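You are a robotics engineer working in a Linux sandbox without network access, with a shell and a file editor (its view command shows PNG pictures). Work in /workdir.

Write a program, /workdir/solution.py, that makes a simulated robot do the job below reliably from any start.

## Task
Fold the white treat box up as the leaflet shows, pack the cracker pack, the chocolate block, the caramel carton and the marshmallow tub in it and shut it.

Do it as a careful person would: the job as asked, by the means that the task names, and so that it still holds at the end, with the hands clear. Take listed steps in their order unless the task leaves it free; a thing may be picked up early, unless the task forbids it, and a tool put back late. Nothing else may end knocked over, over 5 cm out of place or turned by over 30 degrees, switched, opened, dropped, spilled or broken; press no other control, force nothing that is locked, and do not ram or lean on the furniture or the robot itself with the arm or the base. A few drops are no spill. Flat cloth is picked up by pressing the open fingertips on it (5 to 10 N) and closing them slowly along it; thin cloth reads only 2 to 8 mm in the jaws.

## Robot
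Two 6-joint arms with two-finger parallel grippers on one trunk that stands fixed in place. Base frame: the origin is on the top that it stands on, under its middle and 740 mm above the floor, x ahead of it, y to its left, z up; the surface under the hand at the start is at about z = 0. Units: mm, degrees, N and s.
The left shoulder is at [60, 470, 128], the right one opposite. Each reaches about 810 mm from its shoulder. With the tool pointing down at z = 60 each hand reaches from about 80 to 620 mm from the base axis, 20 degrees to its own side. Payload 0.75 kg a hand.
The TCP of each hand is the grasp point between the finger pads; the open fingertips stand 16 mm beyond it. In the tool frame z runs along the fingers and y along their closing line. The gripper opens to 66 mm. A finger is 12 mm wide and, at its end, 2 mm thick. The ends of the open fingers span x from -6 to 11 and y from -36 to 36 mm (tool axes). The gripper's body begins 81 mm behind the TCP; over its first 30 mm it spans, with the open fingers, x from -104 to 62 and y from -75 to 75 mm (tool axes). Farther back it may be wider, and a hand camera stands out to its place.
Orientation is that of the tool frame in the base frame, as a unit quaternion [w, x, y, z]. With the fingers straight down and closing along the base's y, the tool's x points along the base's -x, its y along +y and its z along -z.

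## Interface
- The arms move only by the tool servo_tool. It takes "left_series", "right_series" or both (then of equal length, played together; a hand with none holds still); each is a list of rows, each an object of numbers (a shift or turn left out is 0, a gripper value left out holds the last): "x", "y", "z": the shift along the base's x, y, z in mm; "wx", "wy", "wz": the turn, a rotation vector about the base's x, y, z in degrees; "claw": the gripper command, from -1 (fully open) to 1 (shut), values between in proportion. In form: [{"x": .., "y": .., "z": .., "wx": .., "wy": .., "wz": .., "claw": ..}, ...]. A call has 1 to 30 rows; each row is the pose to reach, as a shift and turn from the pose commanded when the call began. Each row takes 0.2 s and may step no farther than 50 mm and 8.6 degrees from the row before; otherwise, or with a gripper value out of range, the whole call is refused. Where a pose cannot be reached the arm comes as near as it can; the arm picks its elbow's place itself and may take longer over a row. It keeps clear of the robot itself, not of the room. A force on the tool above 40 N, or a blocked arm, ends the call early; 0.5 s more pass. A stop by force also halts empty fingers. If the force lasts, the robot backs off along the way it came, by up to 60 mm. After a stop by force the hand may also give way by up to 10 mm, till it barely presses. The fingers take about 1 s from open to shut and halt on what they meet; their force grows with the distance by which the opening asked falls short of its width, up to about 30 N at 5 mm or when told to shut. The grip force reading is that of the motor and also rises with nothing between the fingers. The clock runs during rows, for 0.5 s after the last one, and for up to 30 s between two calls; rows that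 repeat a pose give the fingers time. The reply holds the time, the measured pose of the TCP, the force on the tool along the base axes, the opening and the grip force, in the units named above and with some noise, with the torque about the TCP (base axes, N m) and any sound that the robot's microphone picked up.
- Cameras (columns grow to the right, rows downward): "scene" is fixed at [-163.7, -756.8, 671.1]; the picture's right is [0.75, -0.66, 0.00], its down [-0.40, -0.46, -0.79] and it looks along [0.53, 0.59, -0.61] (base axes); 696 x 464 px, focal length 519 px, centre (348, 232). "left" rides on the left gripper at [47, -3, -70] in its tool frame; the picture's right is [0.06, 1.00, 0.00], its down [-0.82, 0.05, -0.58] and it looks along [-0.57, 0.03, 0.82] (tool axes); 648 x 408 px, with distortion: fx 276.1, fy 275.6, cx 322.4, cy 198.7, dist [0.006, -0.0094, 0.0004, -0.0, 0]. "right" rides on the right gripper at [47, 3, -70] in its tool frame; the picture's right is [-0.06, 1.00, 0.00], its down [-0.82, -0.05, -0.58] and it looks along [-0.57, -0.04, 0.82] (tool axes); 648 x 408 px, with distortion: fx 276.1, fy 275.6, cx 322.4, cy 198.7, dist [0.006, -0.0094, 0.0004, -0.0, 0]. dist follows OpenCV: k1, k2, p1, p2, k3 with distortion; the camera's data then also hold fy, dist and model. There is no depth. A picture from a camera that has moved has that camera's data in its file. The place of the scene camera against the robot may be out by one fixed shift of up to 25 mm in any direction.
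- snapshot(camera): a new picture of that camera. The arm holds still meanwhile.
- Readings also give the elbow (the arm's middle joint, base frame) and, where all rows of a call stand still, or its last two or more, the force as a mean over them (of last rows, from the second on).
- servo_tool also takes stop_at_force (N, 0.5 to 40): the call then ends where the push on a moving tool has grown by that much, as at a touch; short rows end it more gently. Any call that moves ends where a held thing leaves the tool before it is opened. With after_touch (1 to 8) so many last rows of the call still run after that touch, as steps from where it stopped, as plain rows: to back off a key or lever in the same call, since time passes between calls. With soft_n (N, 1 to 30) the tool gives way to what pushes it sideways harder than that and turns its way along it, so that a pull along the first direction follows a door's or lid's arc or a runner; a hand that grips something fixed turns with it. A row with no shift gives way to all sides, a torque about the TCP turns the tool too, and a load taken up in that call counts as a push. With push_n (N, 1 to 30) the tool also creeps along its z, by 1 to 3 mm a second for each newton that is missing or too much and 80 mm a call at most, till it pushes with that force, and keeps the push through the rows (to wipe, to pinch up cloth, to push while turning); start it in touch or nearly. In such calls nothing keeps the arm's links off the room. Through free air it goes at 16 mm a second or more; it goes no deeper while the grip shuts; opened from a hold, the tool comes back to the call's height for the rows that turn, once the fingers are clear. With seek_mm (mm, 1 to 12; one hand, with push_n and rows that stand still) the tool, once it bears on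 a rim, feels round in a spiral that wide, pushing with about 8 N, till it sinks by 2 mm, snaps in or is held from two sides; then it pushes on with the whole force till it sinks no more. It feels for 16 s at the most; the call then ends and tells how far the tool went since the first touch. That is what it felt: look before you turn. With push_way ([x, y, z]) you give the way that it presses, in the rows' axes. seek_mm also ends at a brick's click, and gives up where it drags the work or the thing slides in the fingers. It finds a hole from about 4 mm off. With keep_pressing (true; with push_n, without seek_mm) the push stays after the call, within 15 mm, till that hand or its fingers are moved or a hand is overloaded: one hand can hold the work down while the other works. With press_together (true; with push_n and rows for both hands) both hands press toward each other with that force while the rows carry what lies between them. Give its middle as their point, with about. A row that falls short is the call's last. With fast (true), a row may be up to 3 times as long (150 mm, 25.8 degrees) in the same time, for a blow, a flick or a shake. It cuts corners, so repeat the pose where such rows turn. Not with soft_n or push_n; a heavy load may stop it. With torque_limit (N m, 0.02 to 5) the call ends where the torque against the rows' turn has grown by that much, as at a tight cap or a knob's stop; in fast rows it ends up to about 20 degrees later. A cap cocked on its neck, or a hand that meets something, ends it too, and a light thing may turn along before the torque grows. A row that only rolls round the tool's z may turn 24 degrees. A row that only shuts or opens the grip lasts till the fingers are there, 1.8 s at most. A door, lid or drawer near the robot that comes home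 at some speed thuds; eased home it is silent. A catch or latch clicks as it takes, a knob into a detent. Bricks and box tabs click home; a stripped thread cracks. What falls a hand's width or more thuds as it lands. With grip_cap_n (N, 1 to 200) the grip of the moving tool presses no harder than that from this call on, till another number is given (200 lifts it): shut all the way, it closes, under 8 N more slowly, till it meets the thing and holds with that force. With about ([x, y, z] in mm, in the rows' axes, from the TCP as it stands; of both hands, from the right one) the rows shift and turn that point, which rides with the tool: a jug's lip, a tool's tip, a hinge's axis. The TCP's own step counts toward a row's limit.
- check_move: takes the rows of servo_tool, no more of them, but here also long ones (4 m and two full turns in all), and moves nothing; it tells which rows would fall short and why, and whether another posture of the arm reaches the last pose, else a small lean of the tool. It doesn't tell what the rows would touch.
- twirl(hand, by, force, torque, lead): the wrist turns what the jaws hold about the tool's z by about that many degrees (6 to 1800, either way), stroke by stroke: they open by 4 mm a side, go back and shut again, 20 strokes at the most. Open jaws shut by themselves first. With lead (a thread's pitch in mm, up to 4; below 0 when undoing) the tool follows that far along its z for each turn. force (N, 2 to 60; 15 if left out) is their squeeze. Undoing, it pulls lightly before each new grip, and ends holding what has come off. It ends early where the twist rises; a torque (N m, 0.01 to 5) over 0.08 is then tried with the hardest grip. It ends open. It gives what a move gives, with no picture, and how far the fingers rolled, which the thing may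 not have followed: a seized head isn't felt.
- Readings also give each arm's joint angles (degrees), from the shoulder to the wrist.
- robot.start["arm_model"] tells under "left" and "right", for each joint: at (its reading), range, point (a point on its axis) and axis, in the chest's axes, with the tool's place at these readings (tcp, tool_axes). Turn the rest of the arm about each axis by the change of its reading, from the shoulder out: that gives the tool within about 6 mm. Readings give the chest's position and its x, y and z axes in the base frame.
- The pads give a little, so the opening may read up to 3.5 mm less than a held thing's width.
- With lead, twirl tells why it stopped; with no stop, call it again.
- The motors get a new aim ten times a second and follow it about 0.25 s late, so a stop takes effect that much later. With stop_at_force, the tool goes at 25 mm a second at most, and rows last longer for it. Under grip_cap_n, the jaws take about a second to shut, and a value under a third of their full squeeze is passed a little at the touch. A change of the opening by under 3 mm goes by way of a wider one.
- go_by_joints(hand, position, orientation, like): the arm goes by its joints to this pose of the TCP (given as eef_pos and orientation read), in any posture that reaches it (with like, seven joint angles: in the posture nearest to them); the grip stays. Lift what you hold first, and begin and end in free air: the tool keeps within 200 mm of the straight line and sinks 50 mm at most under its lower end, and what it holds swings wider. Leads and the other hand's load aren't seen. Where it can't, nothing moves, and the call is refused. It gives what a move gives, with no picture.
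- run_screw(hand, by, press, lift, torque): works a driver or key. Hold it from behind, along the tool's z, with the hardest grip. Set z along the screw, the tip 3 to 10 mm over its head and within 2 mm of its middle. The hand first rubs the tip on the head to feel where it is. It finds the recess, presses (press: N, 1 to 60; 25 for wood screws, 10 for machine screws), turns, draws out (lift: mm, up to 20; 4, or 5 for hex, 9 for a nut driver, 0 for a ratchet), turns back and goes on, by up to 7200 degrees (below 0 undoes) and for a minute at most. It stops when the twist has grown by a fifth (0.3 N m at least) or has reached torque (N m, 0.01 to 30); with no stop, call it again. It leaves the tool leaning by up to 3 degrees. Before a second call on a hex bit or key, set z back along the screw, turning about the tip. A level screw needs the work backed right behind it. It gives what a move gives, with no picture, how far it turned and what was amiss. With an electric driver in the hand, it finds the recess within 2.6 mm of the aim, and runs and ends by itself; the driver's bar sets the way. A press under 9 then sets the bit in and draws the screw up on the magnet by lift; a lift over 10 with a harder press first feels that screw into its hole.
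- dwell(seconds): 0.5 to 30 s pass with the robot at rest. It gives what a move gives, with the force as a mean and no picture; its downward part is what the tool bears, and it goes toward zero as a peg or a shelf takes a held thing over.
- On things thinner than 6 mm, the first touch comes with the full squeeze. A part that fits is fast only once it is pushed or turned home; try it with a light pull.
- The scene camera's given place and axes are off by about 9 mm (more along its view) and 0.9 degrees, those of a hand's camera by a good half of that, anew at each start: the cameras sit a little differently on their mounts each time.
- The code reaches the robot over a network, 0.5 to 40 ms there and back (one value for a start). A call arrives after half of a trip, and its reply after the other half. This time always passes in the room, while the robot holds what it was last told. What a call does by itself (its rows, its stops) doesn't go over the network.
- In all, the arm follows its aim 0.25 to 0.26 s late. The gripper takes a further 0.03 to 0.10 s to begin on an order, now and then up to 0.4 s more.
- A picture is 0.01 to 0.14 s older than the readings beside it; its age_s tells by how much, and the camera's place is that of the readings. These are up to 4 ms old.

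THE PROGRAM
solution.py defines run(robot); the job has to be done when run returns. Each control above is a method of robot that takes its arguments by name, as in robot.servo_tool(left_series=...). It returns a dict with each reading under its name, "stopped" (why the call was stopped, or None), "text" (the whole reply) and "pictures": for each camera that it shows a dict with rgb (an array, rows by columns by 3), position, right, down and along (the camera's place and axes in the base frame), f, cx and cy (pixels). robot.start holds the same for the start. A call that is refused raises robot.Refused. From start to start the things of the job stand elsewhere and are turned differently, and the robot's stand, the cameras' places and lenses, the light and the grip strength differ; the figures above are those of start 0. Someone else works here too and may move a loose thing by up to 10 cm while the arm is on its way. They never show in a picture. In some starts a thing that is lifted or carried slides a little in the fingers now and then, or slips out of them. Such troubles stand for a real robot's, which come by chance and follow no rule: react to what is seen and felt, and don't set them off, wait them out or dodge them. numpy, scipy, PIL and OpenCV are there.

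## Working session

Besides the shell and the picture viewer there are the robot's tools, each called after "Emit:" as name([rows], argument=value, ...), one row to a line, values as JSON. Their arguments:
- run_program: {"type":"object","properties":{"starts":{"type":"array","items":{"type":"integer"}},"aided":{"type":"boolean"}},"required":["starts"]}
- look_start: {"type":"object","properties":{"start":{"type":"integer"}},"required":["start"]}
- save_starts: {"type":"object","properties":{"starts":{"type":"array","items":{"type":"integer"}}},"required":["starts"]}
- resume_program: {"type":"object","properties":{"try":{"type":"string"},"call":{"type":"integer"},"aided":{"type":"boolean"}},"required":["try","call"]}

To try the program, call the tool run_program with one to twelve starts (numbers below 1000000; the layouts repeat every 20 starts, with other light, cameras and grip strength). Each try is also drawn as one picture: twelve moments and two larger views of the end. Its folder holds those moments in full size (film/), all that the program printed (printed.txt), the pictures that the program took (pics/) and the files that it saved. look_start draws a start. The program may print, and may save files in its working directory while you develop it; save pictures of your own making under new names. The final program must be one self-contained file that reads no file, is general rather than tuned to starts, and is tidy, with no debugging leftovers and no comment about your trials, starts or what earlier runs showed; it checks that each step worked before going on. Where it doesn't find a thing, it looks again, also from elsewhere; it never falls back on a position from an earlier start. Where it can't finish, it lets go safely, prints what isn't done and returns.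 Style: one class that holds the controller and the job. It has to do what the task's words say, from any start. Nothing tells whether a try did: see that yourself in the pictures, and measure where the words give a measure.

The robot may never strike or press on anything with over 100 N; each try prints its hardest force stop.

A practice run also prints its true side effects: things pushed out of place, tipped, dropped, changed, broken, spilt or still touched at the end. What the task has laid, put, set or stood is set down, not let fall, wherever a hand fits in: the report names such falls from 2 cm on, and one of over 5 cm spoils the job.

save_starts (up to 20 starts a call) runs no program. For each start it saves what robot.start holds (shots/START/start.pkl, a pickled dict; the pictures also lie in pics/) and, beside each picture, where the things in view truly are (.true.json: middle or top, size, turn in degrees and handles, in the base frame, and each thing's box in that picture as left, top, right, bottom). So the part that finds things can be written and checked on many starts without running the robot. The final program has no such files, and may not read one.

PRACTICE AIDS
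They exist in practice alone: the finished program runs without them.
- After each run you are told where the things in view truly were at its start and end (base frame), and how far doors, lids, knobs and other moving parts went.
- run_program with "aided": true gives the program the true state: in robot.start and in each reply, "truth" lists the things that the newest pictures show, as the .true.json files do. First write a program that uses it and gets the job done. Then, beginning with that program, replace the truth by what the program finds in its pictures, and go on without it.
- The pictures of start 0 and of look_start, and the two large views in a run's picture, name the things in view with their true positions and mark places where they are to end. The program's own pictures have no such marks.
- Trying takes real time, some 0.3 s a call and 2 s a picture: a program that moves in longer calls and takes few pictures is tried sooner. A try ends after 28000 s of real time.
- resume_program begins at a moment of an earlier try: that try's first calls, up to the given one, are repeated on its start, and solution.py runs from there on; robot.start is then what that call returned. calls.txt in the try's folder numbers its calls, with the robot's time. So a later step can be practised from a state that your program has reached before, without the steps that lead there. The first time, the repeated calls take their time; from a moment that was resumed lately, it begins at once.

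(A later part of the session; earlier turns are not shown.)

```bash
cd /workdir/src; python3 show.py 054_start203 255 412 r LS RS | grep -v "g0 .*w65.9\|w65.9 g0" 
```

```text
256 R[111.7 1.5 13. ] off[0 1 2] t3.5 F[-2 -3 -2] w66.0 g0 box[243 -76 -1] LS=0 RS=0  
257 R[107.4 -1.4 1. ] off[3 -2 -2] t3.4 F[3 3 19] w65.7 g0 box[240 -76 -1] LS=0 RS=0  
258 R[107.6 -1.6 1.5] off[3 -2 -1] t1.7 F[2 1 14] w64.8 g10 LS=0 RS=0  
259 R[102.8 -1.2 8.3] off[-1 -2 -1] t-10.8 F[5 6 19] w56.4 g0 LS=0 RS=0  
260 R[107.9 -0.8 2.6] off[1 -3 0] t0.2 F[-7 -9 6] w65.4 g0 box[238 -77 -2] LS=0 RS=0  
261 R[109. 0.3 63.2] off[-1 -1 -5] t0.4 F[-1 -2 -5] w65.7 g0 LS=0 RS=0  
262 R[42.8 -58.4 139.1] off[1 0 -1] t0.1 F[2 3 2] w65.7 g0 LS=0 RS=0  
264 R[151.2 -59.5 139.4] off[0 -1 -1] t0.4 F[-7 -7 -5] w65.7 g0 LS=0 RS=0  
266 R[96.6 2. 74.7] off[0 0 0] t0.1 F[1 3 0] w65.7 g0 LS=0 RS=0  
268 R[111. -1.8 10.5] off[0 -2 0] t4.4 F[-3 -3 -2] w65.7 g0 LS=0 RS=0  
269 R[107.4 -0.4 1.6] off[5 -1 0] t4.2 F[1 -1 16] w65.7 g0 LS=0 RS=0  
270 R[107. -0.3 1.3] off[4 -1 0] t2.4 F[5 6 13] w65.1 g10 box[236 -78 -2] LS=1 RS=0  
271 R[106.4 -0.4 8.8] off[3 -1 0] t-10.5 F[6 4 16] w63.9 g11 LS=18 RS=0  
272 R[99.9 0.1 18.9] off[2 -1 -2] t-37.4 F[2 -4 16] w49.2 g0 box[232 -79 -1] LS=16 RS=0  
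273 R[112.9 -0.6 2.8] off[5 -2 0] t-0.3 F[-2 -5 6] w64.5 g0 LS=16 RS=0  
274 R[110.8 1.2 64.3] off[0 0 -4] t0.2 F[-3 -4 -5] w65.1 g0 LS=16 RS=0  
275 R[44.8 -54.9 139. ] off[2 3 -1] t-0.2 F[5 7 2] w65.1 g0 LS=16 RS=0  
277 R[152.9 -57.5 140.7] off[0 1 1] t-0.1 F[-4 -4 -2] w65.1 g0 LS=16 RS=0  
279 R[97.6 3.5 75.3] off[0 2 0] t-0.1 F[-2 -2 -2] w65.1 g0 LS=16 RS=0  
281 R[111.9 0.2 10.3] off[0 0 -2] t1.6 F[-6 -8 -3] w65.1 g0 LS=16 RS=0  
282 R[106. 0.8 1.6] off[0 1 -1] t1.6 F[-3 -4 13] w64.8 g0 LS=16 RS=0  
283 R[105.4 1.3 1.8] off[0 1 0] t1.6 F[2 -2 15] w63.3 g11 LS=17 RS=0  
284 R[106.1 0.8 8.7] off[1 0 0] t-11.5 F[9 11 14] w57.3 g8 box[229 -79 -1] LS=34 RS=0  
285 R[108.9 1.1 17.8] off[19 -2 11] t-39.6 F[7 7 33] w42.3 g12 box[219 -81 -2] LS=58 RS=0  
286 R[108.9 1. 17.9] off[19 -3 11] t-39.6 F[10 9 23] w42.3 g11 LS=58 RS=0  
287 R[124.7 1.6 2.7] off[-3 0 0] t-0.0 F[-8 -10 3] w64.5 g1 box[209 -80 -1] LS=30 RS=0  
288 R[127.1 1.2 65. ] off[1 0 -3] t-0.0 F[1 1 -3] w64.2 g0 LS=30 RS=0  
289 R[59.7 -55.3 141.6] off[1 3 2] t-0.3 F[2 4 0] w64.2 g0 LS=30 RS=0  
291 R[167.6 -57. 140.4] off[-1 2 0] t0.0 F[2 2 1] w64.2 g0 LS=30 RS=0  
293 R[113.3 3.3 78. ] off[0 2 3] t-0.1 F[-2 -4 -2] w64.2 g0 LS=30 RS=0  
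295 R[107.5 2. 15.5] off[0 2 3] t1.2 F[-2 -2 -2] w64.2 g0 LS=30 RS=0  
296 R[101.7 -0.6 1.8] off[0 -1 0] t1.5 F[-1 -1 18] w64.2 g0 LS=30 RS=0  
297 R[100.6 -0.2 1.7] off[0 0 0] t1.8 F[5 5 21] w61.5 g11 LS=30 RS=0  
298 R[99.4 -0.7 7.9] off[1 -1 0] t-10.4 F[4 1 14] w54.9 g6 LS=50 RS=0  
299 R[85.8 -0.3 7.2] off[7 -1 0] t-38.7 F[4 1 18] w9.9 g0 box[204 -81 -1] LS=122 RS=0  
300 R[114.3 -1.1 2.9] off[4 -3 0] t-0.2 F[-3 -7 8] w65.7 g0 box[200 -81 -1] LS=67 RS=0  
301 R[113.8 -0.7 61.6] off[0 -3 -6] t0.4 F[3 4 -2] w66.0 g0 LS=67 RS=0  
302 R[47.2 -57.3 136.8] off[1 1 -3] t-0.1 F[2 4 1] w66.0 g0 LS=67 RS=0  
304 R[155.8 -58.7 138.5] off[0 -1 -1] t0.1 F[2 2 1] w66.0 g0 LS=67 RS=0  
306 R[100.1 1.1 74.2] off[-1 -1 -1] t0.1 F[0 0 0] w66.0 g0 LS=67 RS=0  
308 R[3.6 -160.2 30.8] off[4 0 1] t-0.2 F[3 2 3] w66.0 g0 LS=67 RS=0  
309 R[0.3 -162.4 14.2] off[0 -2 -2] t0.2 F[-2 -1 -3] w66.0 g0 LS=67 RS=0  
310 R[0.7 -159.2 5.2] off[1 1 1] t0.1 F[3 2 11] w66.0 g0 LS=67 RS=0  
311 R[0.7 -159.1 5.2] off[1 1 1] t0.0 F[4 2 10] w66.0 g0 LS=67 RS=0  
312 R[0.6 -159.1 5.2] off[1 1 1] t0.0 F[4 2 10] w66.0 g0 LS=67 RS=0  
313 R[0.6 -159.1 5.2] off[1 1 1] t0.0 F[4 2 10] w66.0 g0 LS=67 RS=0  
314 R[1.7 -157.9 5. ] off[-3 0 0] t0.7 F[-9 -6 18] w64.5 g0 box[221 -77 1] LS=67 RS=0  
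315 R[1.8 -157.8 5.2] off[-2 1 1] t0.4 F[-6 -6 12] w65.1 g0 box[223 -77 1] LS=67 RS=0  
316 R[2.3 -157.9 5.3] off[-1 1 1] t0.3 F[-6 -5 12] w65.1 g0 LS=67 RS=0  
317 R[2.2 -157.9 5.3] off[-1 1 1] t0.1 F[-2 -3 3] w66.0 g0 LS=67 RS=0  
318 R[2.8 -158.1 97.9] off[-1 0 -2] t-0.1 F[0 1 -3] w66.0 g0 LS=67 RS=0  
319 R[3. -157.7 98.3] off[-1 1 -2] t-0.0 F[1 1 -2] w66.0 g0 LS=67 RS=0  
320 R[34.3 -60.2 141.2] off[-1 1 1] t0.2 F[-4 -7 -5] w66.0 g0 LS=67 RS=0  
322 R[145.6 -64.2 140.4] off[0 0 0] t0.1 F[-4 -5 -4] w66.0 g0 LS=67 RS=0  
324 R[92.9 -0.6 77. ] off[1 2 2] t-0.2 F[-1 -1 -1] w66.0 g0 LS=67 RS=0  
326 R[86.6 1.8 12.4] off[1 2 0] t1.4 F[0 0 -2] w66.0 g0 LS=67 RS=0  
327 R[79.5 -0.7 1.9] off[0 -1 0] t1.7 F[2 2 14] w65.7 g0 LS=67 RS=0  
328 R[75.3 -0.4 1.8] off[-4 0 0] t1.9 F[1 -3 16] w57.6 g0 LS=70 RS=0  
329 R[69.8 -0.1 4.2] off[0 0 0] t-3.2 F[4 7 16] w46.5 g11 LS=94 RS=0  
330 R[64.4 -0.7 11. ] off[4 -2 2] t-29.4 F[2 -2 15] w26.4 g5 box[221 -78 1] LS=138 RS=0  
331 R[86.1 -1.5 2.9] off[1 -4 0] t0.1 F[-5 -11 7] w65.7 g0 box[217 -79 1] LS=75 RS=0  
332 R[108. 0.6 63.8] off[-2 -1 -4] t0.1 F[-4 -3 -5] w65.7 g0 LS=75 RS=0  
333 R[41.9 -58.1 140.8] off[0 0 1] t-0.2 F[3 3 0] w65.7 g0 LS=75 RS=0  
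335 R[151.3 -60.7 143.4] off[-1 -3 3] t-0.1 F[-4 -5 -2] w65.7 g0 LS=75 RS=0  
337 R[94.5 3.1 77.4] off[-3 1 2] t-0.1 F[-2 -3 -2] w65.7 g0 LS=75 RS=0  
339 R[-147.2 -60.2 142.7] off[-1 0 3] t-0.2 F[1 2 0] w65.7 g0 LS=75 RS=0  
341 R[-37.3 -61.4 139.2] off[-1 -1 -1] t0.1 F[0 -4 -3] w65.7 g0 LS=75 RS=0  
343 R[-92.7 0.9 76.2] off[-1 1 1] t-0.0 F[0 0 0] w65.7 g0 LS=75 RS=0  
345 R[-0.1 -159.7 33.6] off[0 0 4] t-0.1 F[0 0 4] w65.7 g0 LS=75 RS=0  
346 R[-1.7 -162.6 16.2] off[-2 -3 0] t0.2 F[0 1 -1] w65.7 g0 LS=75 RS=0  
347 R[0.8 -158.6 5.1] off[1 1 1] t-0.0 F[-2 -3 8] w65.7 g0 LS=75 RS=0  
348 R[0.9 -158.8 5.1] off[1 1 1] t0.1 F[-2 -3 11] w65.7 g0 LS=75 RS=0  
349 R[0.8 -158.7 5. ] off[1 1 0] t0.1 F[0 -3 13] w65.7 g0 LS=75 RS=0  
350 R[0.8 -158.7 5. ] off[1 1 0] t0.1 F[-1 -3 12] w65.7 g1 LS=75 RS=0  
351 R[2.1 -157.9 4.5] off[-3 1 0] t0.3 F[-4 -3 11] w64.8 g0 box[259 -76 2] LS=75 RS=0  
352 R[2.4 -157.8 4.6] off[-2 1 0] t0.2 F[-5 -3 9] w65.4 g0 LS=75 RS=0  
353 R[2.4 -157.6 4.6] off[-2 1 0] t0.1 F[-6 -4 9] w65.7 g0 LS=75 RS=0  
354 R[2.4 -158. 5. ] off[-1 1 0] t0.0 F[-6 -4 1] w66.0 g0 LS=75 RS=0  
355 R[3.2 -158.6 98.6] off[0 1 -1] t-0.0 F[-2 -1 -5] w65.7 g0 LS=75 RS=0  
356 R[3.6 -157.9 99.3] off[0 1 -1] t-0.1 F[-2 -1 -4] w65.7 g0 LS=75 RS=0  
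357 R[-143.7 -52.6 138.5] off[1 1 -2] t-0.1 F[0 -1 -1] w65.7 g0 LS=75 RS=0  
359 R[-34.5 -58.3 141.4] off[0 0 1] t-0.2 F[-3 -5 -2] w65.7 g0 LS=75 RS=0  
361 R[-87.2 4.6 76.2] off[0 1 1] t-0.1 F[0 -2 -1] w65.7 g0 LS=75 RS=0  
363 R[-109.7 3.4 11.6] off[2 3 1] t-4.2 F[1 3 -1] w65.7 g0 LS=75 RS=0  
364 R[-112.4 0.8 2.7] off[-11 1 0] t-2.6 F[-4 -2 21] w66.0 g1 LS=75 RS=0  
365 R[-109.2 0.7 2.7] off[-8 1 0] t-1.2 F[-5 -7 23] w59.4 g11 LS=75 RS=0  
366 R[-104.3 0.8 9.3] off[-4 1 0] t13.0 F[-7 -9 21] w51.3 g0 LS=75 RS=0  
367 R[-111.2 0.9 3.7] off[-5 0 1] t0.2 F[-2 2 6] w65.7 g0 box[262 -76 2] LS=75 RS=0  
368 R[-108.4 -0.4 64.1] off[-2 -1 -4] t-0.1 F[0 2 -4] w66.0 g0 LS=75 RS=0  
369 R[-149.9 -58.3 141.3] off[-1 1 1] t-0.1 F[1 4 2] w66.0 g0 LS=75 RS=0  
371 R[-41.1 -61.5 139.1] off[-2 -2 -1] t0.1 F[-2 -4 -2] w66.0 g0 LS=75 RS=0  
373 R[-94.9 0.4 75.6] off[-1 -1 1] t0.2 F[-1 -2 -1] w66.0 g0 LS=75 RS=0  
375 R[-112.9 -0.9 10.3] off[-2 -1 0] t-4.0 F[1 -2 -3] w66.0 g0 LS=75 RS=0  
376 R[-111.1 2.3 3.4] off[-10 2 2] t-4.1 F[-4 0 24] w66.0 g0 LS=75 RS=0  
377 R[-108.5 1.6 2.3] off[-8 2 1] t-2.2 F[-6 -6 24] w60.6 g11 LS=75 RS=0  
378 R[-107. 1.4 9.1] off[-7 2 0] t11.3 F[-10 -10 20] w59.7 g11 LS=75 RS=17  
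379 R[-102.3 0.9 18.8] off[-7 1 -1] t37.7 F[-4 3 15] w46.8 g0 LS=75 RS=20  
380 R[-116.6 1.7 3.9] off[-5 3 1] t0.5 F[-1 9 11] w65.4 g0 box[270 -77 1] LS=75 RS=20  
381 R[-111.9 -2.8 65.1] off[0 -2 -3] t0.0 F[-1 -3 -5] w66.0 g0 LS=75 RS=20  
382 R[-153.1 -60. 141.2] off[0 2 1] t-0.2 F[0 2 0] w66.0 g0 LS=75 RS=20  
384 R[-42.3 -60.2 140.1] off[1 0 0] t0.1 F[0 1 0] w66.0 g0 LS=75 RS=20  
386 R[-100.6 -1.4 76.8] off[-2 0 2] t0.0 F[-2 -6 -2] w66.0 g0 LS=75 RS=20  
388 R[-109.9 -0.9 11.9] off[1 -1 0] t-1.5 F[1 3 -1] w66.0 g0 LS=75 RS=20  
389 R[-105.8 -1. 2.4] off[-1 -1 0] t-1.6 F[-2 -5 18] w66.0 g0 LS=75 RS=20  
390 R[-103.3 -1.3 2.3] off[1 -1 0] t-1.8 F[-2 -1 16] w61.2 g9 LS=75 RS=20  
391 R[-101.5 -1.3 9.2] off[0 -1 0] t11.3 F[-8 -13 23] w58.8 g9 LS=75 RS=38  
392 R[-106.5 -1.5 18. ] off[0 0 0] t39.3 F[2 2 3] w39.9 g10 box[281 -75 1] LS=75 RS=64 STOP 
393 R[-110.5 -1.8 20.7] off[-2 1 3] t39.8 F[4 5 6] w50.1 g0 box[282 -75 1] LS=75 RS=35  
394 R[-109. -4.2 95. ] off[-1 -3 -5] t39.7 F[0 2 -4] w51.3 g0 LS=75 RS=35  
395 R[-157.6 -63.9 139.8] off[0 -1 0] t0.1 F[0 2 0] w65.7 g0 LS=75 RS=35  
397 R[-49.7 -64.1 138.5] off[-2 -2 -1] t0.3 F[-3 -5 -3] w65.7 g0 LS=75 RS=35  
399 R[-106.1 -3.9 72.2] off[-3 -1 -3] t0.1 F[0 4 -1] w65.7 g0 LS=75 RS=35  
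401 R[-105.4 -1.1 10.1] off[0 -1 -2] t-1.2 F[-1 -1 -1] w65.7 g0 LS=75 RS=35  
402 R[-100.2 0.3 2.3] off[-1 0 0] t-1.7 F[-1 3 17] w65.7 g0 LS=75 RS=35  
403 R[-97.1 -0.5 2.2] off[1 0 0] t-1.9 F[-2 0 17] w59.7 g5 LS=75 RS=35  
404 R[-91.1 -0.6 7.6] off[2 0 0] t9.7 F[-5 -8 20] w48.3 g0 LS=75 RS=64  
405 R[-80.9 -0.6 8.4] off[0 0 0] t39.5 F[1 1 3] w11.4 g2 LS=75 RS=126 STOP 
406 R[-81.3 -0.3 8.2] off[0 0 0] t39.5 F[5 6 3] w11.1 g2 LS=75 RS=126 STOP 
407 R[-111.3 0.2 3.5] off[-4 4 1] t0.2 F[1 8 9] w65.7 g0 box[290 -73 0] LS=74 RS=70  
408 R[-114.9 -6.5 62.6] off[-2 -3 -5] t0.2 F[-1 -4 -6] w66.0 g0 LS=74 RS=70  
409 R[-153.3 -64.6 138. ] off[1 -1 -2] t-0.0 F[1 5 2] w66.0 g0 LS=74 RS=70  
411 R[-44.5 -64.3 136.9] off[0 -2 -3] t0.1 F[-1 -3 -1] w66.0 g0 LS=74 RS=70  
```

```bash
cd /workdir; grep -n -A12 "def over" dev/*.py | cut -c1-260 | head -40; grep -l "def over" runs/*/*.py 2>/dev/null | tail -3; ls runs/047*; grep -h "LS=1[45][0-9]\|RS=1[456][0-9]\|LS=16" runs/0[2-4]*/out.txt | cut -c1-200 | head -30
```

```text
runs/032_start10/solution.py
runs/033_start10/solution.py
runs/034_start10/solution.py
calls.txt
film
film.png
log.pkl
out.txt
pics
printed.txt
solution.py
78 R [-66.1 38.3 10.5] off [-7.3 -1.2 3.4] F[-4 -6 26] w18.8 g7 | box [239, -73, 2] 179 t0 RS=144 RFE=-16 RBE=-16 
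84 R [67.4 17.6 10.1] off [ 8.9 -2. 2.9] F[ 2 0 22] w18.9 g6 | box [265, -77, 2] 176 t0 LS=141 LFE=-11 LBE=-11 
90 R [55.6 19.6 14.2] off [ 9.5 -0.4 7.2] F[ 1 -2 29] w19.4 g7 | box [238, -81, 2] 179 t0 LS=149 LFE=-29 LBE=-29 
97 R [-50.4 38.5 15.2] off [-5.2 -1.2 8.2] F[ 2 1 34] w19.7 g9 | box [235, -83, 2] 180 t0 RS=151 RFE=-35 RBE=-36 
```

```bash
cd /workdir; grep -A10 "def over" runs/034_start10/solution.py | cut -c1-280; grep -B3 -A3 "LS=149\|RS=151" runs/0[2-4]*/out.txt | cut -c1-220; grep -h "FW=" runs/03[4-9]*/out.txt | cut -c1-200 | head -60
```

```text
    def over(s,h,name,c,out,L,R0,end=168,N=20):
        at=s.crease(c,out,R0); s.fix()
        s.q_(h,[at(0,66,40,0,66,65)]); s.snap(h); s.fix(); d=min(L+8,64-L*cosd(s.ang(name))); r=min(d-16,L-9)
        s.q_(h,[at(0,66,d-7,0,66,55),at(0,66,d-7,0,66,15)],step=15); s.q_(h,[at(0,66,d,z=6),at(0,66,d),at(0,66,d,N)],step=6); P=[(12,66),(22,66)]
        for th in np.linspace(100,end,16):
            v=A(r*cosd(th)+1.5*sind(th)+d,r*sind(th)-1.5*cosd(th)-1.5); P.append((np.degrees(np.arctan2(v[1],v[0])),min(66,np.hypot(*v))))
        s.q_(h,[at(a,w,d,N,w-3) for a,w in P],turn=4,hold=2,on=3,quiet=0)
        s.q_(h,[at(a,w,d,N/2,min(66,w+3)) for a,w in P[::-2]]+[at(0,66,d,N/2,66)],on=2); s.q_(h,[at(0,66,d,0,z=3),at(0,66,d-10,z=15),at(0,66,d-20,z=65)],step=15); s.note('rest')
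    def ang(s,name): return s.th.get('white treat box '+name,{'now':0})['now']
    def stroke(s,h,c,out,L,R0,N=20,P=6,amax=40,name='',short=5.5):
        at=s.crease(c,out,R0); s.fix(); s.q_(h,at(0,66,10,0,66,60)); s.snap(h); s.fix(); th0=s.ang(name)
runs/027_start10/out.txt-87 snap right box [238, -81, 2] 179 t0 LS=78 RS=80 RFE=-2 RBE=-2
runs/027_start10/out.txt:90 R [55.6 19.6 14.2] off [ 9.5 -0.4 7.2] F[ 1 -2 29] w19.4 g7 | box [238, -81, 2] 179 t0 LS=149 LFE=-29 LBE=-29 
runs/027_start10/out.txt-92 rest box [235, -83, 2] 180 t0 LS=85 LFE=-11 LBE=-11 
runs/027_start10/out.txt-94 snap right box [235, -83, 2] 180 t0 
runs/027_start10/out.txt:97 R [-50.4 38.5 15.2] off [-5.2 -1.2 8.2] F[ 2 1 34] w19.7 g9 | box [235, -83, 2] 180 t0 RS=151 RFE=-35 RBE=-36 
runs/027_start10/out.txt-98 R [-50.2 38.5 14.4] off [-4.9 -1.1 7.4] F[-4 -9 33] w19.1 g7 | box [235, -83, 2] 180 t0 RFE=-42 RBE=-43 
runs/027_start10/out.txt-100 rest box [235, -83, 2] 179 t0 RS=88 RFE=-23 RBE=-23 
runs/027_start10/out.txt-105 snap left box [237, -81, 1] 179 t0 
151 R [ 0.7 -32.4 2.6] off [ 0.7 -2.4 -3.4] F[ 1 2 13] w65.0 g0 | box [237, -86, 2] 179 t0 LS=89 RS=89 LFE=90 RFE=90 FW=90 WT=81 IW=98 LBE=-11 RBE=-22  
171 snap right box [265, 46, 2] 179 t0 LFE=90 RFE=90 FW=89 WT=83 IW=96 LBE=91
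270 R [ -1.2 -183. 2.6] off [-1.3 -3.1 -3.4] F[ 0 -1 8] w65.8 g0 | box [239, 50, 2] 169 t0 RFE=90 FW=89 WT=83 IW=96 LBE=91 RBE=90 LW=93 RW=94  
317 L [-1.3 47.9 17.4] off [-1.1 -5.8 11.4] F[ 1 -3 22] w66.0 g0 | box [278, 118, 5] -179 t2 LS=89 RS=89 FW=89 WT=86 IW=93 RBE=90 LW=93 RW=94 FL=94  
321 snap left box [278, 116, 5] -179 t2 FW=89
```

```bash
cd /workdir/src; python3 - <<'EOF'
from ed import *
between('f_fold.py','        edge = self.chord(start, length, 0)[0]','    @staticmethod\n    def chord','''        edge, flat = self.chord(start, length, 0)[0], start < 6
        if flat:
            inset, tilt = 71 - length, (-2.3, -2.6, -2, -3)[self.attempt % 4]
            self.move(hand, *(at(-4, OPEN, inset - 10, z=z) for z in (65, 25, 10)), step=20, settle=3)
            self.trim(hand)
            self.move(hand, *(at(tilt - 2, OPEN, inset + deeper, press, z=1.6)
                              for deeper, press in ((-10, 0), (-10, 3), (3, 3), (0, PRESS))), step=3.5)
            self.move(hand, at(tilt, OPEN, inset, PRESS), at(tilt, OPEN, inset, PRESS, 56), jaw=1.5,
                      settle=0, grip_cap_n=12)
        else:
            inset, tilt = min(length + 8, OPEN - 1 - edge), -1.5
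            self.move(hand, *(at(tilt, OPEN, inset - 6, z=z) for z in (60, 10)), step=20, settle=3)
            self.trim(hand)
            self.move(hand, at(tilt, OPEN, inset, z=5), at(tilt, OPEN, inset),
                      at(tilt, OPEN, inset, PRESS), step=4)
            self.move(hand, at(tilt, inset + edge, inset, PRESS, inset + edge - 5, pull=PULL), jaw=3,
                      settle=2, grip_cap_n=10.5 if start < 45 else 14)
        span = self.opening(hand)
        foot = span + 1 - edge if start < 45 else inset
        middle = (self.pose(hand)[0] - placed(self.box, crease)) @ rot(z=self.box[2])
        inset = span / 2 - middle @ out if flat else inset
        path, way_back = self.rocking(length, foot, tilt, start, end), [at(0, OPEN, inset, PRESS / 2)]
        for leg in np.array_split(path, len(path) // 6 + 1):
            self.move(hand, *(at(a, span, inset, np.interp(angle, (132, 148), (PRESS, force)),
                                 span - np.interp(angle - a, (70, 110), (8, 3)),
                                 pull=np.interp(angle - a, (50, 80), (PULL, 0)))
                              for angle, a, span in leg), settle=0, slippery=True)
            way_back += [at(a, span, inset, PRESS / 2, min(OPEN, span + 3)) for _, a, span in leg[::3]]
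            if self.opening(hand) > leg[-1, 2] + 7 or flat and self.reading[hand + "_finger_force"] < 2:
                break
        self.move(hand, *way_back[::-1], slippery=True, grip_cap_n=200)
        self.move(hand, at(0, OPEN, inset, z=3), at(0, OPEN, inset - 8, z=15), at(0, OPEN, 20, z=65),
                  step=15)

''')
sub('f_fold.py','def stroke(self, hand, tool, crease, out, length, start, end):','def stroke(self, hand, tool, crease, out, length, start, end, force=PRESS):')
between('f_fold.py','        seat, path = self.chord(','            tilt = atan2(edge[1]','''        seat, path = self.chord(start, length, foot) @ (-sin(tilt), cos(tilt)), []
        end = max(end if foot > length - 5 else min(end, 132), start + 6)
        for angle in np.arange(end, start + 2, -4)[::-1]:
            edge, flank = (self.chord(angle, r, foot) for r in (length, max(foot - 16, 29)))
''')
sub('f_fold.py','angle < MOST_TILT + 30','angle < MOST_TILT + 42')
sub('f_fold.py','            path.append((angle, tilt, span))\n        return path','            path.append((angle, tilt, span))\n        return np.array(path)')
sub('f_fold.py','def fold(self, name, tool, place, enough, end):','def fold(self, name, tool, place, enough, end, force=PRESS):')
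sub('f_fold.py','self.angles[name], end)','self.angles[name], end, force)')
sub('f_fold.py','69, 136)','82, 152, 27)')
sub('a_head.py','PRESS, PULL, SQUEEZE, MOST_TILT = 18, 4, 12, 38','PRESS, PULL, MOST_TILT = 18, 4, 43')
sub('b_arm.py','''            way.append(stage if self.reachable(hand, *stage, 5) else (on_arc, turned))
''','''            near = abs(self.inverse(hand, *stage) - q0 - f * (q1 - q0)).max() < 90
            way.append(stage if near and self.reachable(hand, *stage, 5) else (on_arc, turned))
''')
EOF
./mk.sh x2.py; (python3 dry.py 1 & python3 dry.py 11; wait); python3 st.py 054_start203 230; ./mk.sh state.py x2.py; grep -n "s.k=k" dbg.py
```

```text
11
11
"/workdir/solution.py", line 1008, in fold
    self.stroke(RIGHT, tool, crease, out, max(np.subtract(outline, crease) @ out),
    ~~~~~~~~~~~^^^^^^^^^^^^^^^^^^^^^^^^^^^^^^^^^^^^^^^^^^^^^^^^^^^^^^^^^^^^^^^^^^^
                self.angles[name], end, force)
                ^^^^^^^^^^^^^^^^^^^^^^^^^^^^^^
  File "<string>", line 18, in g
TypeError: _st() takes 8 positional arguments but 9 were given


dry done
1
1
"/workdir/solution.py", line 1008, in fold
    self.stroke(RIGHT, tool, crease, out, max(np.subtract(outline, crease) @ out),
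    ~~~~~~~~~~~^^^^^^^^^^^^^^^^^^^^^^^^^^^^^^^^^^^^^^^^^^^^^^^^^^^^^^^^^^^^^^^^^^^
                self.angles[name], end, force)
                ^^^^^^^^^^^^^^^^^^^^^^^^^^^^^^
  File "<string>", line 18, in g
TypeError: _st() takes 8 positional arguments but 9 were given


dry done
77:            s.k=k; s.note=''; n0=s.robot.n
```

```bash
cd /workdir/src; cat dryfix.py
```

```text
D=S.Dev
def _cal(s,v,d): s.shift=0; s.box=np.array(s.box); s.box[2]=S.wrap(s.box[2]); return True
D.calibrate_on=_cal
D.view=lambda s,h,p:None
D.fit_box=lambda s,v,p:None
def _true(s,n):
    T=s.__dict__.setdefault('T',{})
    if n not in T: t=s.robot.th[n]; T[n]=S.vec(*t['centre'][:2],t['yaw'])
    return T[n]
D.spot_treat=lambda s,n,v:[_true(s,n)]
D.match_treat=lambda s,v,n,*a:(.9,_true(s,n))
def _spots(s,v):
    g=np.array([(x,y,0) for x in range(-100,700,12) for y in range(-250,550,12)],float)
    g[:,2]=np.min([S.norm(g[:,:2])-80,S.norm(g[:,:2]-[60,470])-110,S.norm(g[:,:2]-np.clip(g[:,:2],[130,200],[470,900])),S.norm(g[:,:2]-np.clip(g[:,:2],[440,-900],[900,100])),390-g[:,1]],0); return g
D.bare_spots=_spots
def wrapm(name,after):
    f=getattr(D,name)
    def g(s,*a): r=f(s,*a); after(s,*a); return r
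    setattr(D,name,g)
wrapm('carry',lambda s,n,g,t,h:s.T.update({n:t}))
def _st(s,h,tool,c,o,L,st,end):
    n=([k for k,p in S.PANELS.items() if p[1]==tuple(c)]+['inner wall'])[0]; s.angles[n]=20 if st<6 else 50 if st<40 else 75 if st<70 else 93
wrapm('stroke',_st)
wrapm('turn_ear',lambda s,h,n:s.angles.update({n:90}))
wrapm('roll_front',lambda s:s.angles.update({'front wall':90,'wall top':90,'inner wall':90}))
wrapm('swing_back_wall',lambda s,*a:s.angles.update({'back wall':40}))
wrapm('move_both',lambda *a:0) if 0 else 0
_as=D.astride
def _astride(s,*a,**k): s.angles.update({'back wall':90,'lid':90}); return _as(s,*a,**k)
D.astride=_astride
S.Spy.before=lambda s:setattr(s,'n',s.n+1)
D.holding=lambda s:True
_steps=D.steps
def _st2(s):
    S.CUR=s
    for t in _steps(s):
        s.title=t[0]
        if S.FULL or t[0].split()[0] in('finding','setting','sliding','packing'):
            if 'packing' in t[0] and not S.FULL: s.box=S.LID_PLACE+(20,0,0)
            yield t
D.steps=_st2
```

```bash
cd /workdir/src; sed -i 's/def _st(s,h,tool,c,o,L,st,end):/def _st(s,h,tool,c,o,L,st,*a):/' dryfix.py; ./mk.sh x2.py; (python3 dry.py 1 & python3 dry.py 11; wait); ./mk.sh state.py x2.py
```

```text
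11 raising far side:z=5; raising near side:z=12; turning near front ear in:gap=13; turning near back ear in:pole=15; turning near back ear in:gap=13; creasing far wing:z=10; creasing near wing:z=14;
dry done
1 raising far side:z=5; raising near side:z=12; turning far front ear in:leaf=6; turning near front ear in:gap=13; turning near back ear in:pole=15; turning near back ear in:gap=13; creasing far wing:z=10; creasing near wing:z=14;
dry done
```

Emit:
resume_program(try="054_start203", call=230, aided=true)

```text
start 203: the program ran to its end; ended at 1583 s after 652 calls; force stops 9, the hardest at 40 N; side effects: none; picture: runs/055_start203/film.png
truly, at the start (base frame, mm): white treat box middle [247.0, -321.0, 2.0], turned 168.0 degrees; cracker pack middle [125.0, -3.0, 15.0], turned 34.0 degrees; white treat box inside top [246.0, -323.0, 3.0], turned 168.0 degrees; chocolate block middle [401.0, 74.0, 10.0], turned -84.0 degrees; caramel carton middle [72.0, 103.0, 15.0], turned 107.0 degrees; marshmallow tub middle [228.0, 22.0, 18.0], turned -22.0 degrees; small coconut middle [410.0, 431.0, 21.0], turned -90.0 degrees; small coconut middle [410.0, 379.0, 21.0], turned -90.0 degrees; large trunk ring middle [325.0, 480.0, 8.0], turned -90.0 degrees; coconut holder middle [410.0, 405.0, 7.0], turned -90.0 degrees; white treat box left side middle [360.0, -345.0, 2.0], turned to 0.0 degrees (shut 90.0, open 0.0); box leaflet middle [530.0, -341.0, 133.0], turned -93.0 degrees; large trunk ring middle [325.0, 395.0, 8.0], turned -90.0 degrees; palm leaflet middle [547.0, 620.0, 133.0], turned -90.0 degrees; top shoot middle [410.0, 327.0, 29.0], turned -90.0 degrees; white treat box left front ear middle [384.0, -225.0, 2.0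], turned to -0.0 degrees (shut 90.0, open 0.0)
truly, at the end (base frame, mm): white treat box middle [248.0, -78.0, 2.0], turned 178.0 degrees; cracker pack middle [508.0, 172.0, 15.0], turned 124.0 degrees; white treat box inside top [248.0, -80.0, 3.0], turned 178.0 degrees; chocolate block middle [590.0, 341.0, 10.0], turned -54.0 degrees; caramel carton middle [518.0, 282.0, 15.0], turned 107.0 degrees; marshmallow tub middle [50.0, 265.0, 18.0], turned -23.0 degrees; white treat box inner wall middle [253.0, 40.0, 70.0], turned to 16.4 degrees (shut 90.0, open 0.0); white treat box wall top middle [253.0, 46.0, 44.0], turned to 35.2 degrees (shut 90.0, open 0.0); white treat box front wall middle [252.0, 33.0, 21.0], turned to 54.8 degrees (shut 90.0, open 0.0); white treat box right front ear middle [186.0, 16.0, 29.0], turned to 93.5 degrees (shut 90.0, open 0.0); white treat box left front ear middle [317.0, 11.0, 29.0], turned to 92.5 degrees (shut 90.0, open 0.0); white treat box left side middle [343.0, -82.0, 26.0], turned to 82.6 degrees (shut 90.0, open 0.0); white treat box right side middle [154.0, -74.0, 26.0], turned to 83.0 degrees (shut 90.0, open 0.0); white treat box back wall middle [244.0, -199.0, 2.0], turned to 0.1 degrees (shut 90.0, open 0.0); white treat box left back ear middle [339.0, -202.0, 25.0], turned to -2.6 degrees (shut 90.0, open 0.0); white treat box right back ear middle [146.0, -194.0, 25.0], turned to -6.7 degrees (shut 90.0, open 0.0)
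truly, parts that move: white treat box left side turns from 90 (shut) to 0 (open) degrees: 0 at the start, 0 to 141.5 on the way, 82.6 at the end; white treat box left front ear turns from 90 (shut) to 0 (open) degrees: -0 at the start, -14.2 to 172 on the way, 92.5 at the end; white treat box back wall turns from 90 (shut) to 0 (open) degrees: -0 at the start, -0.1 to 0.3 on the way, 0.1 at the end; white treat box right side turns from 90 (shut) to 0 (open) degrees: 0 at the start, 0 to 144.6 on the way, 83 at the end; white treat box front wall turns from 90 (shut) to 0 (open) degrees: -0 at the start, -0.2 to 97.7 on the way, 54.8 at the end; white treat box right front ear turns from 90 (shut) to 0 (open) degrees: -0 at the start, -22.1 to 172 on the way, 93.5 at the end; white treat box wall top turns from 90 (shut) to 0 (open) degrees: -0 at the start, -0.2 to 65 on the way, 35.2 at the end; white treat box inner wall turns from 90 (shut) to 0 (open) degrees: 0 at the start, -0.2 to 36.3 on the way, 16.4 at the end
```

```bash
cd /workdir/src; python3 - <<'EOF'
from ed import *
sub('dbg.py',"s.note+=' !%d %s'%(s.robot.n,str(t)[:50])","s.note+=' !%d %s'%(s.robot.n,'force' if 'the force on' in str(t) else str(t)[:50])")
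sub('dbg.py',".replace('(the readi','')",".replace('(the readi','').split('; the comm')[0].replace('stopped in ','').replace('the held thing ','')")
EOF
cut -c1-900 ../runs/055_start203/out.txt | sed 's/stopped in row . (left hand): the force on the too//g'
```

```text
431 ! stopped in row 6 (right hand):  at 40 N   
230 # raising far side  | slide | |LS=14 |LS=29 |LS=65 |LS=74 |LS=78 slide | | |LS=80 slide | |LFE=-3 LBE=-3 | !431 stopped in row 6 (right hand): the force on the to | slide | | | slide | |
523 # raising near side  | slide | |RS=14 |RS=32 |RS=70 |RS=78 |RS=81 RFE=-7 RBE=-7 |
636 # turning far front  | slide | |LFE=92
691 ! stopped in row 24 (left hand): the held thing left the tool; the commanded pose is now t  RS=87 RFE=172
679 # turning near front  | |RS=80 RFE=94
703 # creasing inner wall  | |WT=8 |WT=10
747 ! stopped in row 5 (left hand):  at 40 N n  
764 ! stopped in row 6 (left hand):  at 40 N n  
781 ! stopped in row 5 (left hand):  at 40 N n  
798 ! stopped in row 5 (left hand):  at 40 N n  
815 ! stopped in row 6 (left hand):  at 40 N n  
838 ! stopped in row 5 (left hand):  at 40 N n  LS=78 RS=78 LFE=125 RFE=128 FW=96 WT=62 IW=9
858 ! stopped in row 4 (left hand):  at 40 N n  LS=81 RS=80 LFE=120 RFE=119 FW=94 WT=65 IW=9
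878 ! stopped in row 5 (left hand):  at 40 N n  LS=84 RS=84 LFE=102 RFE=101 FW=91 WT=59 IW=29
735 # locking front wall  | !747  | !764  | !781  | !798  | !815  | !838  |LS=74 LFE=92 RFE=94 FW=55 WT=32 IW=4 !858  |LS=79 LFE=92 RFE=94 FW=55 WT=35 IW=4 !878 
882 FAILED
```

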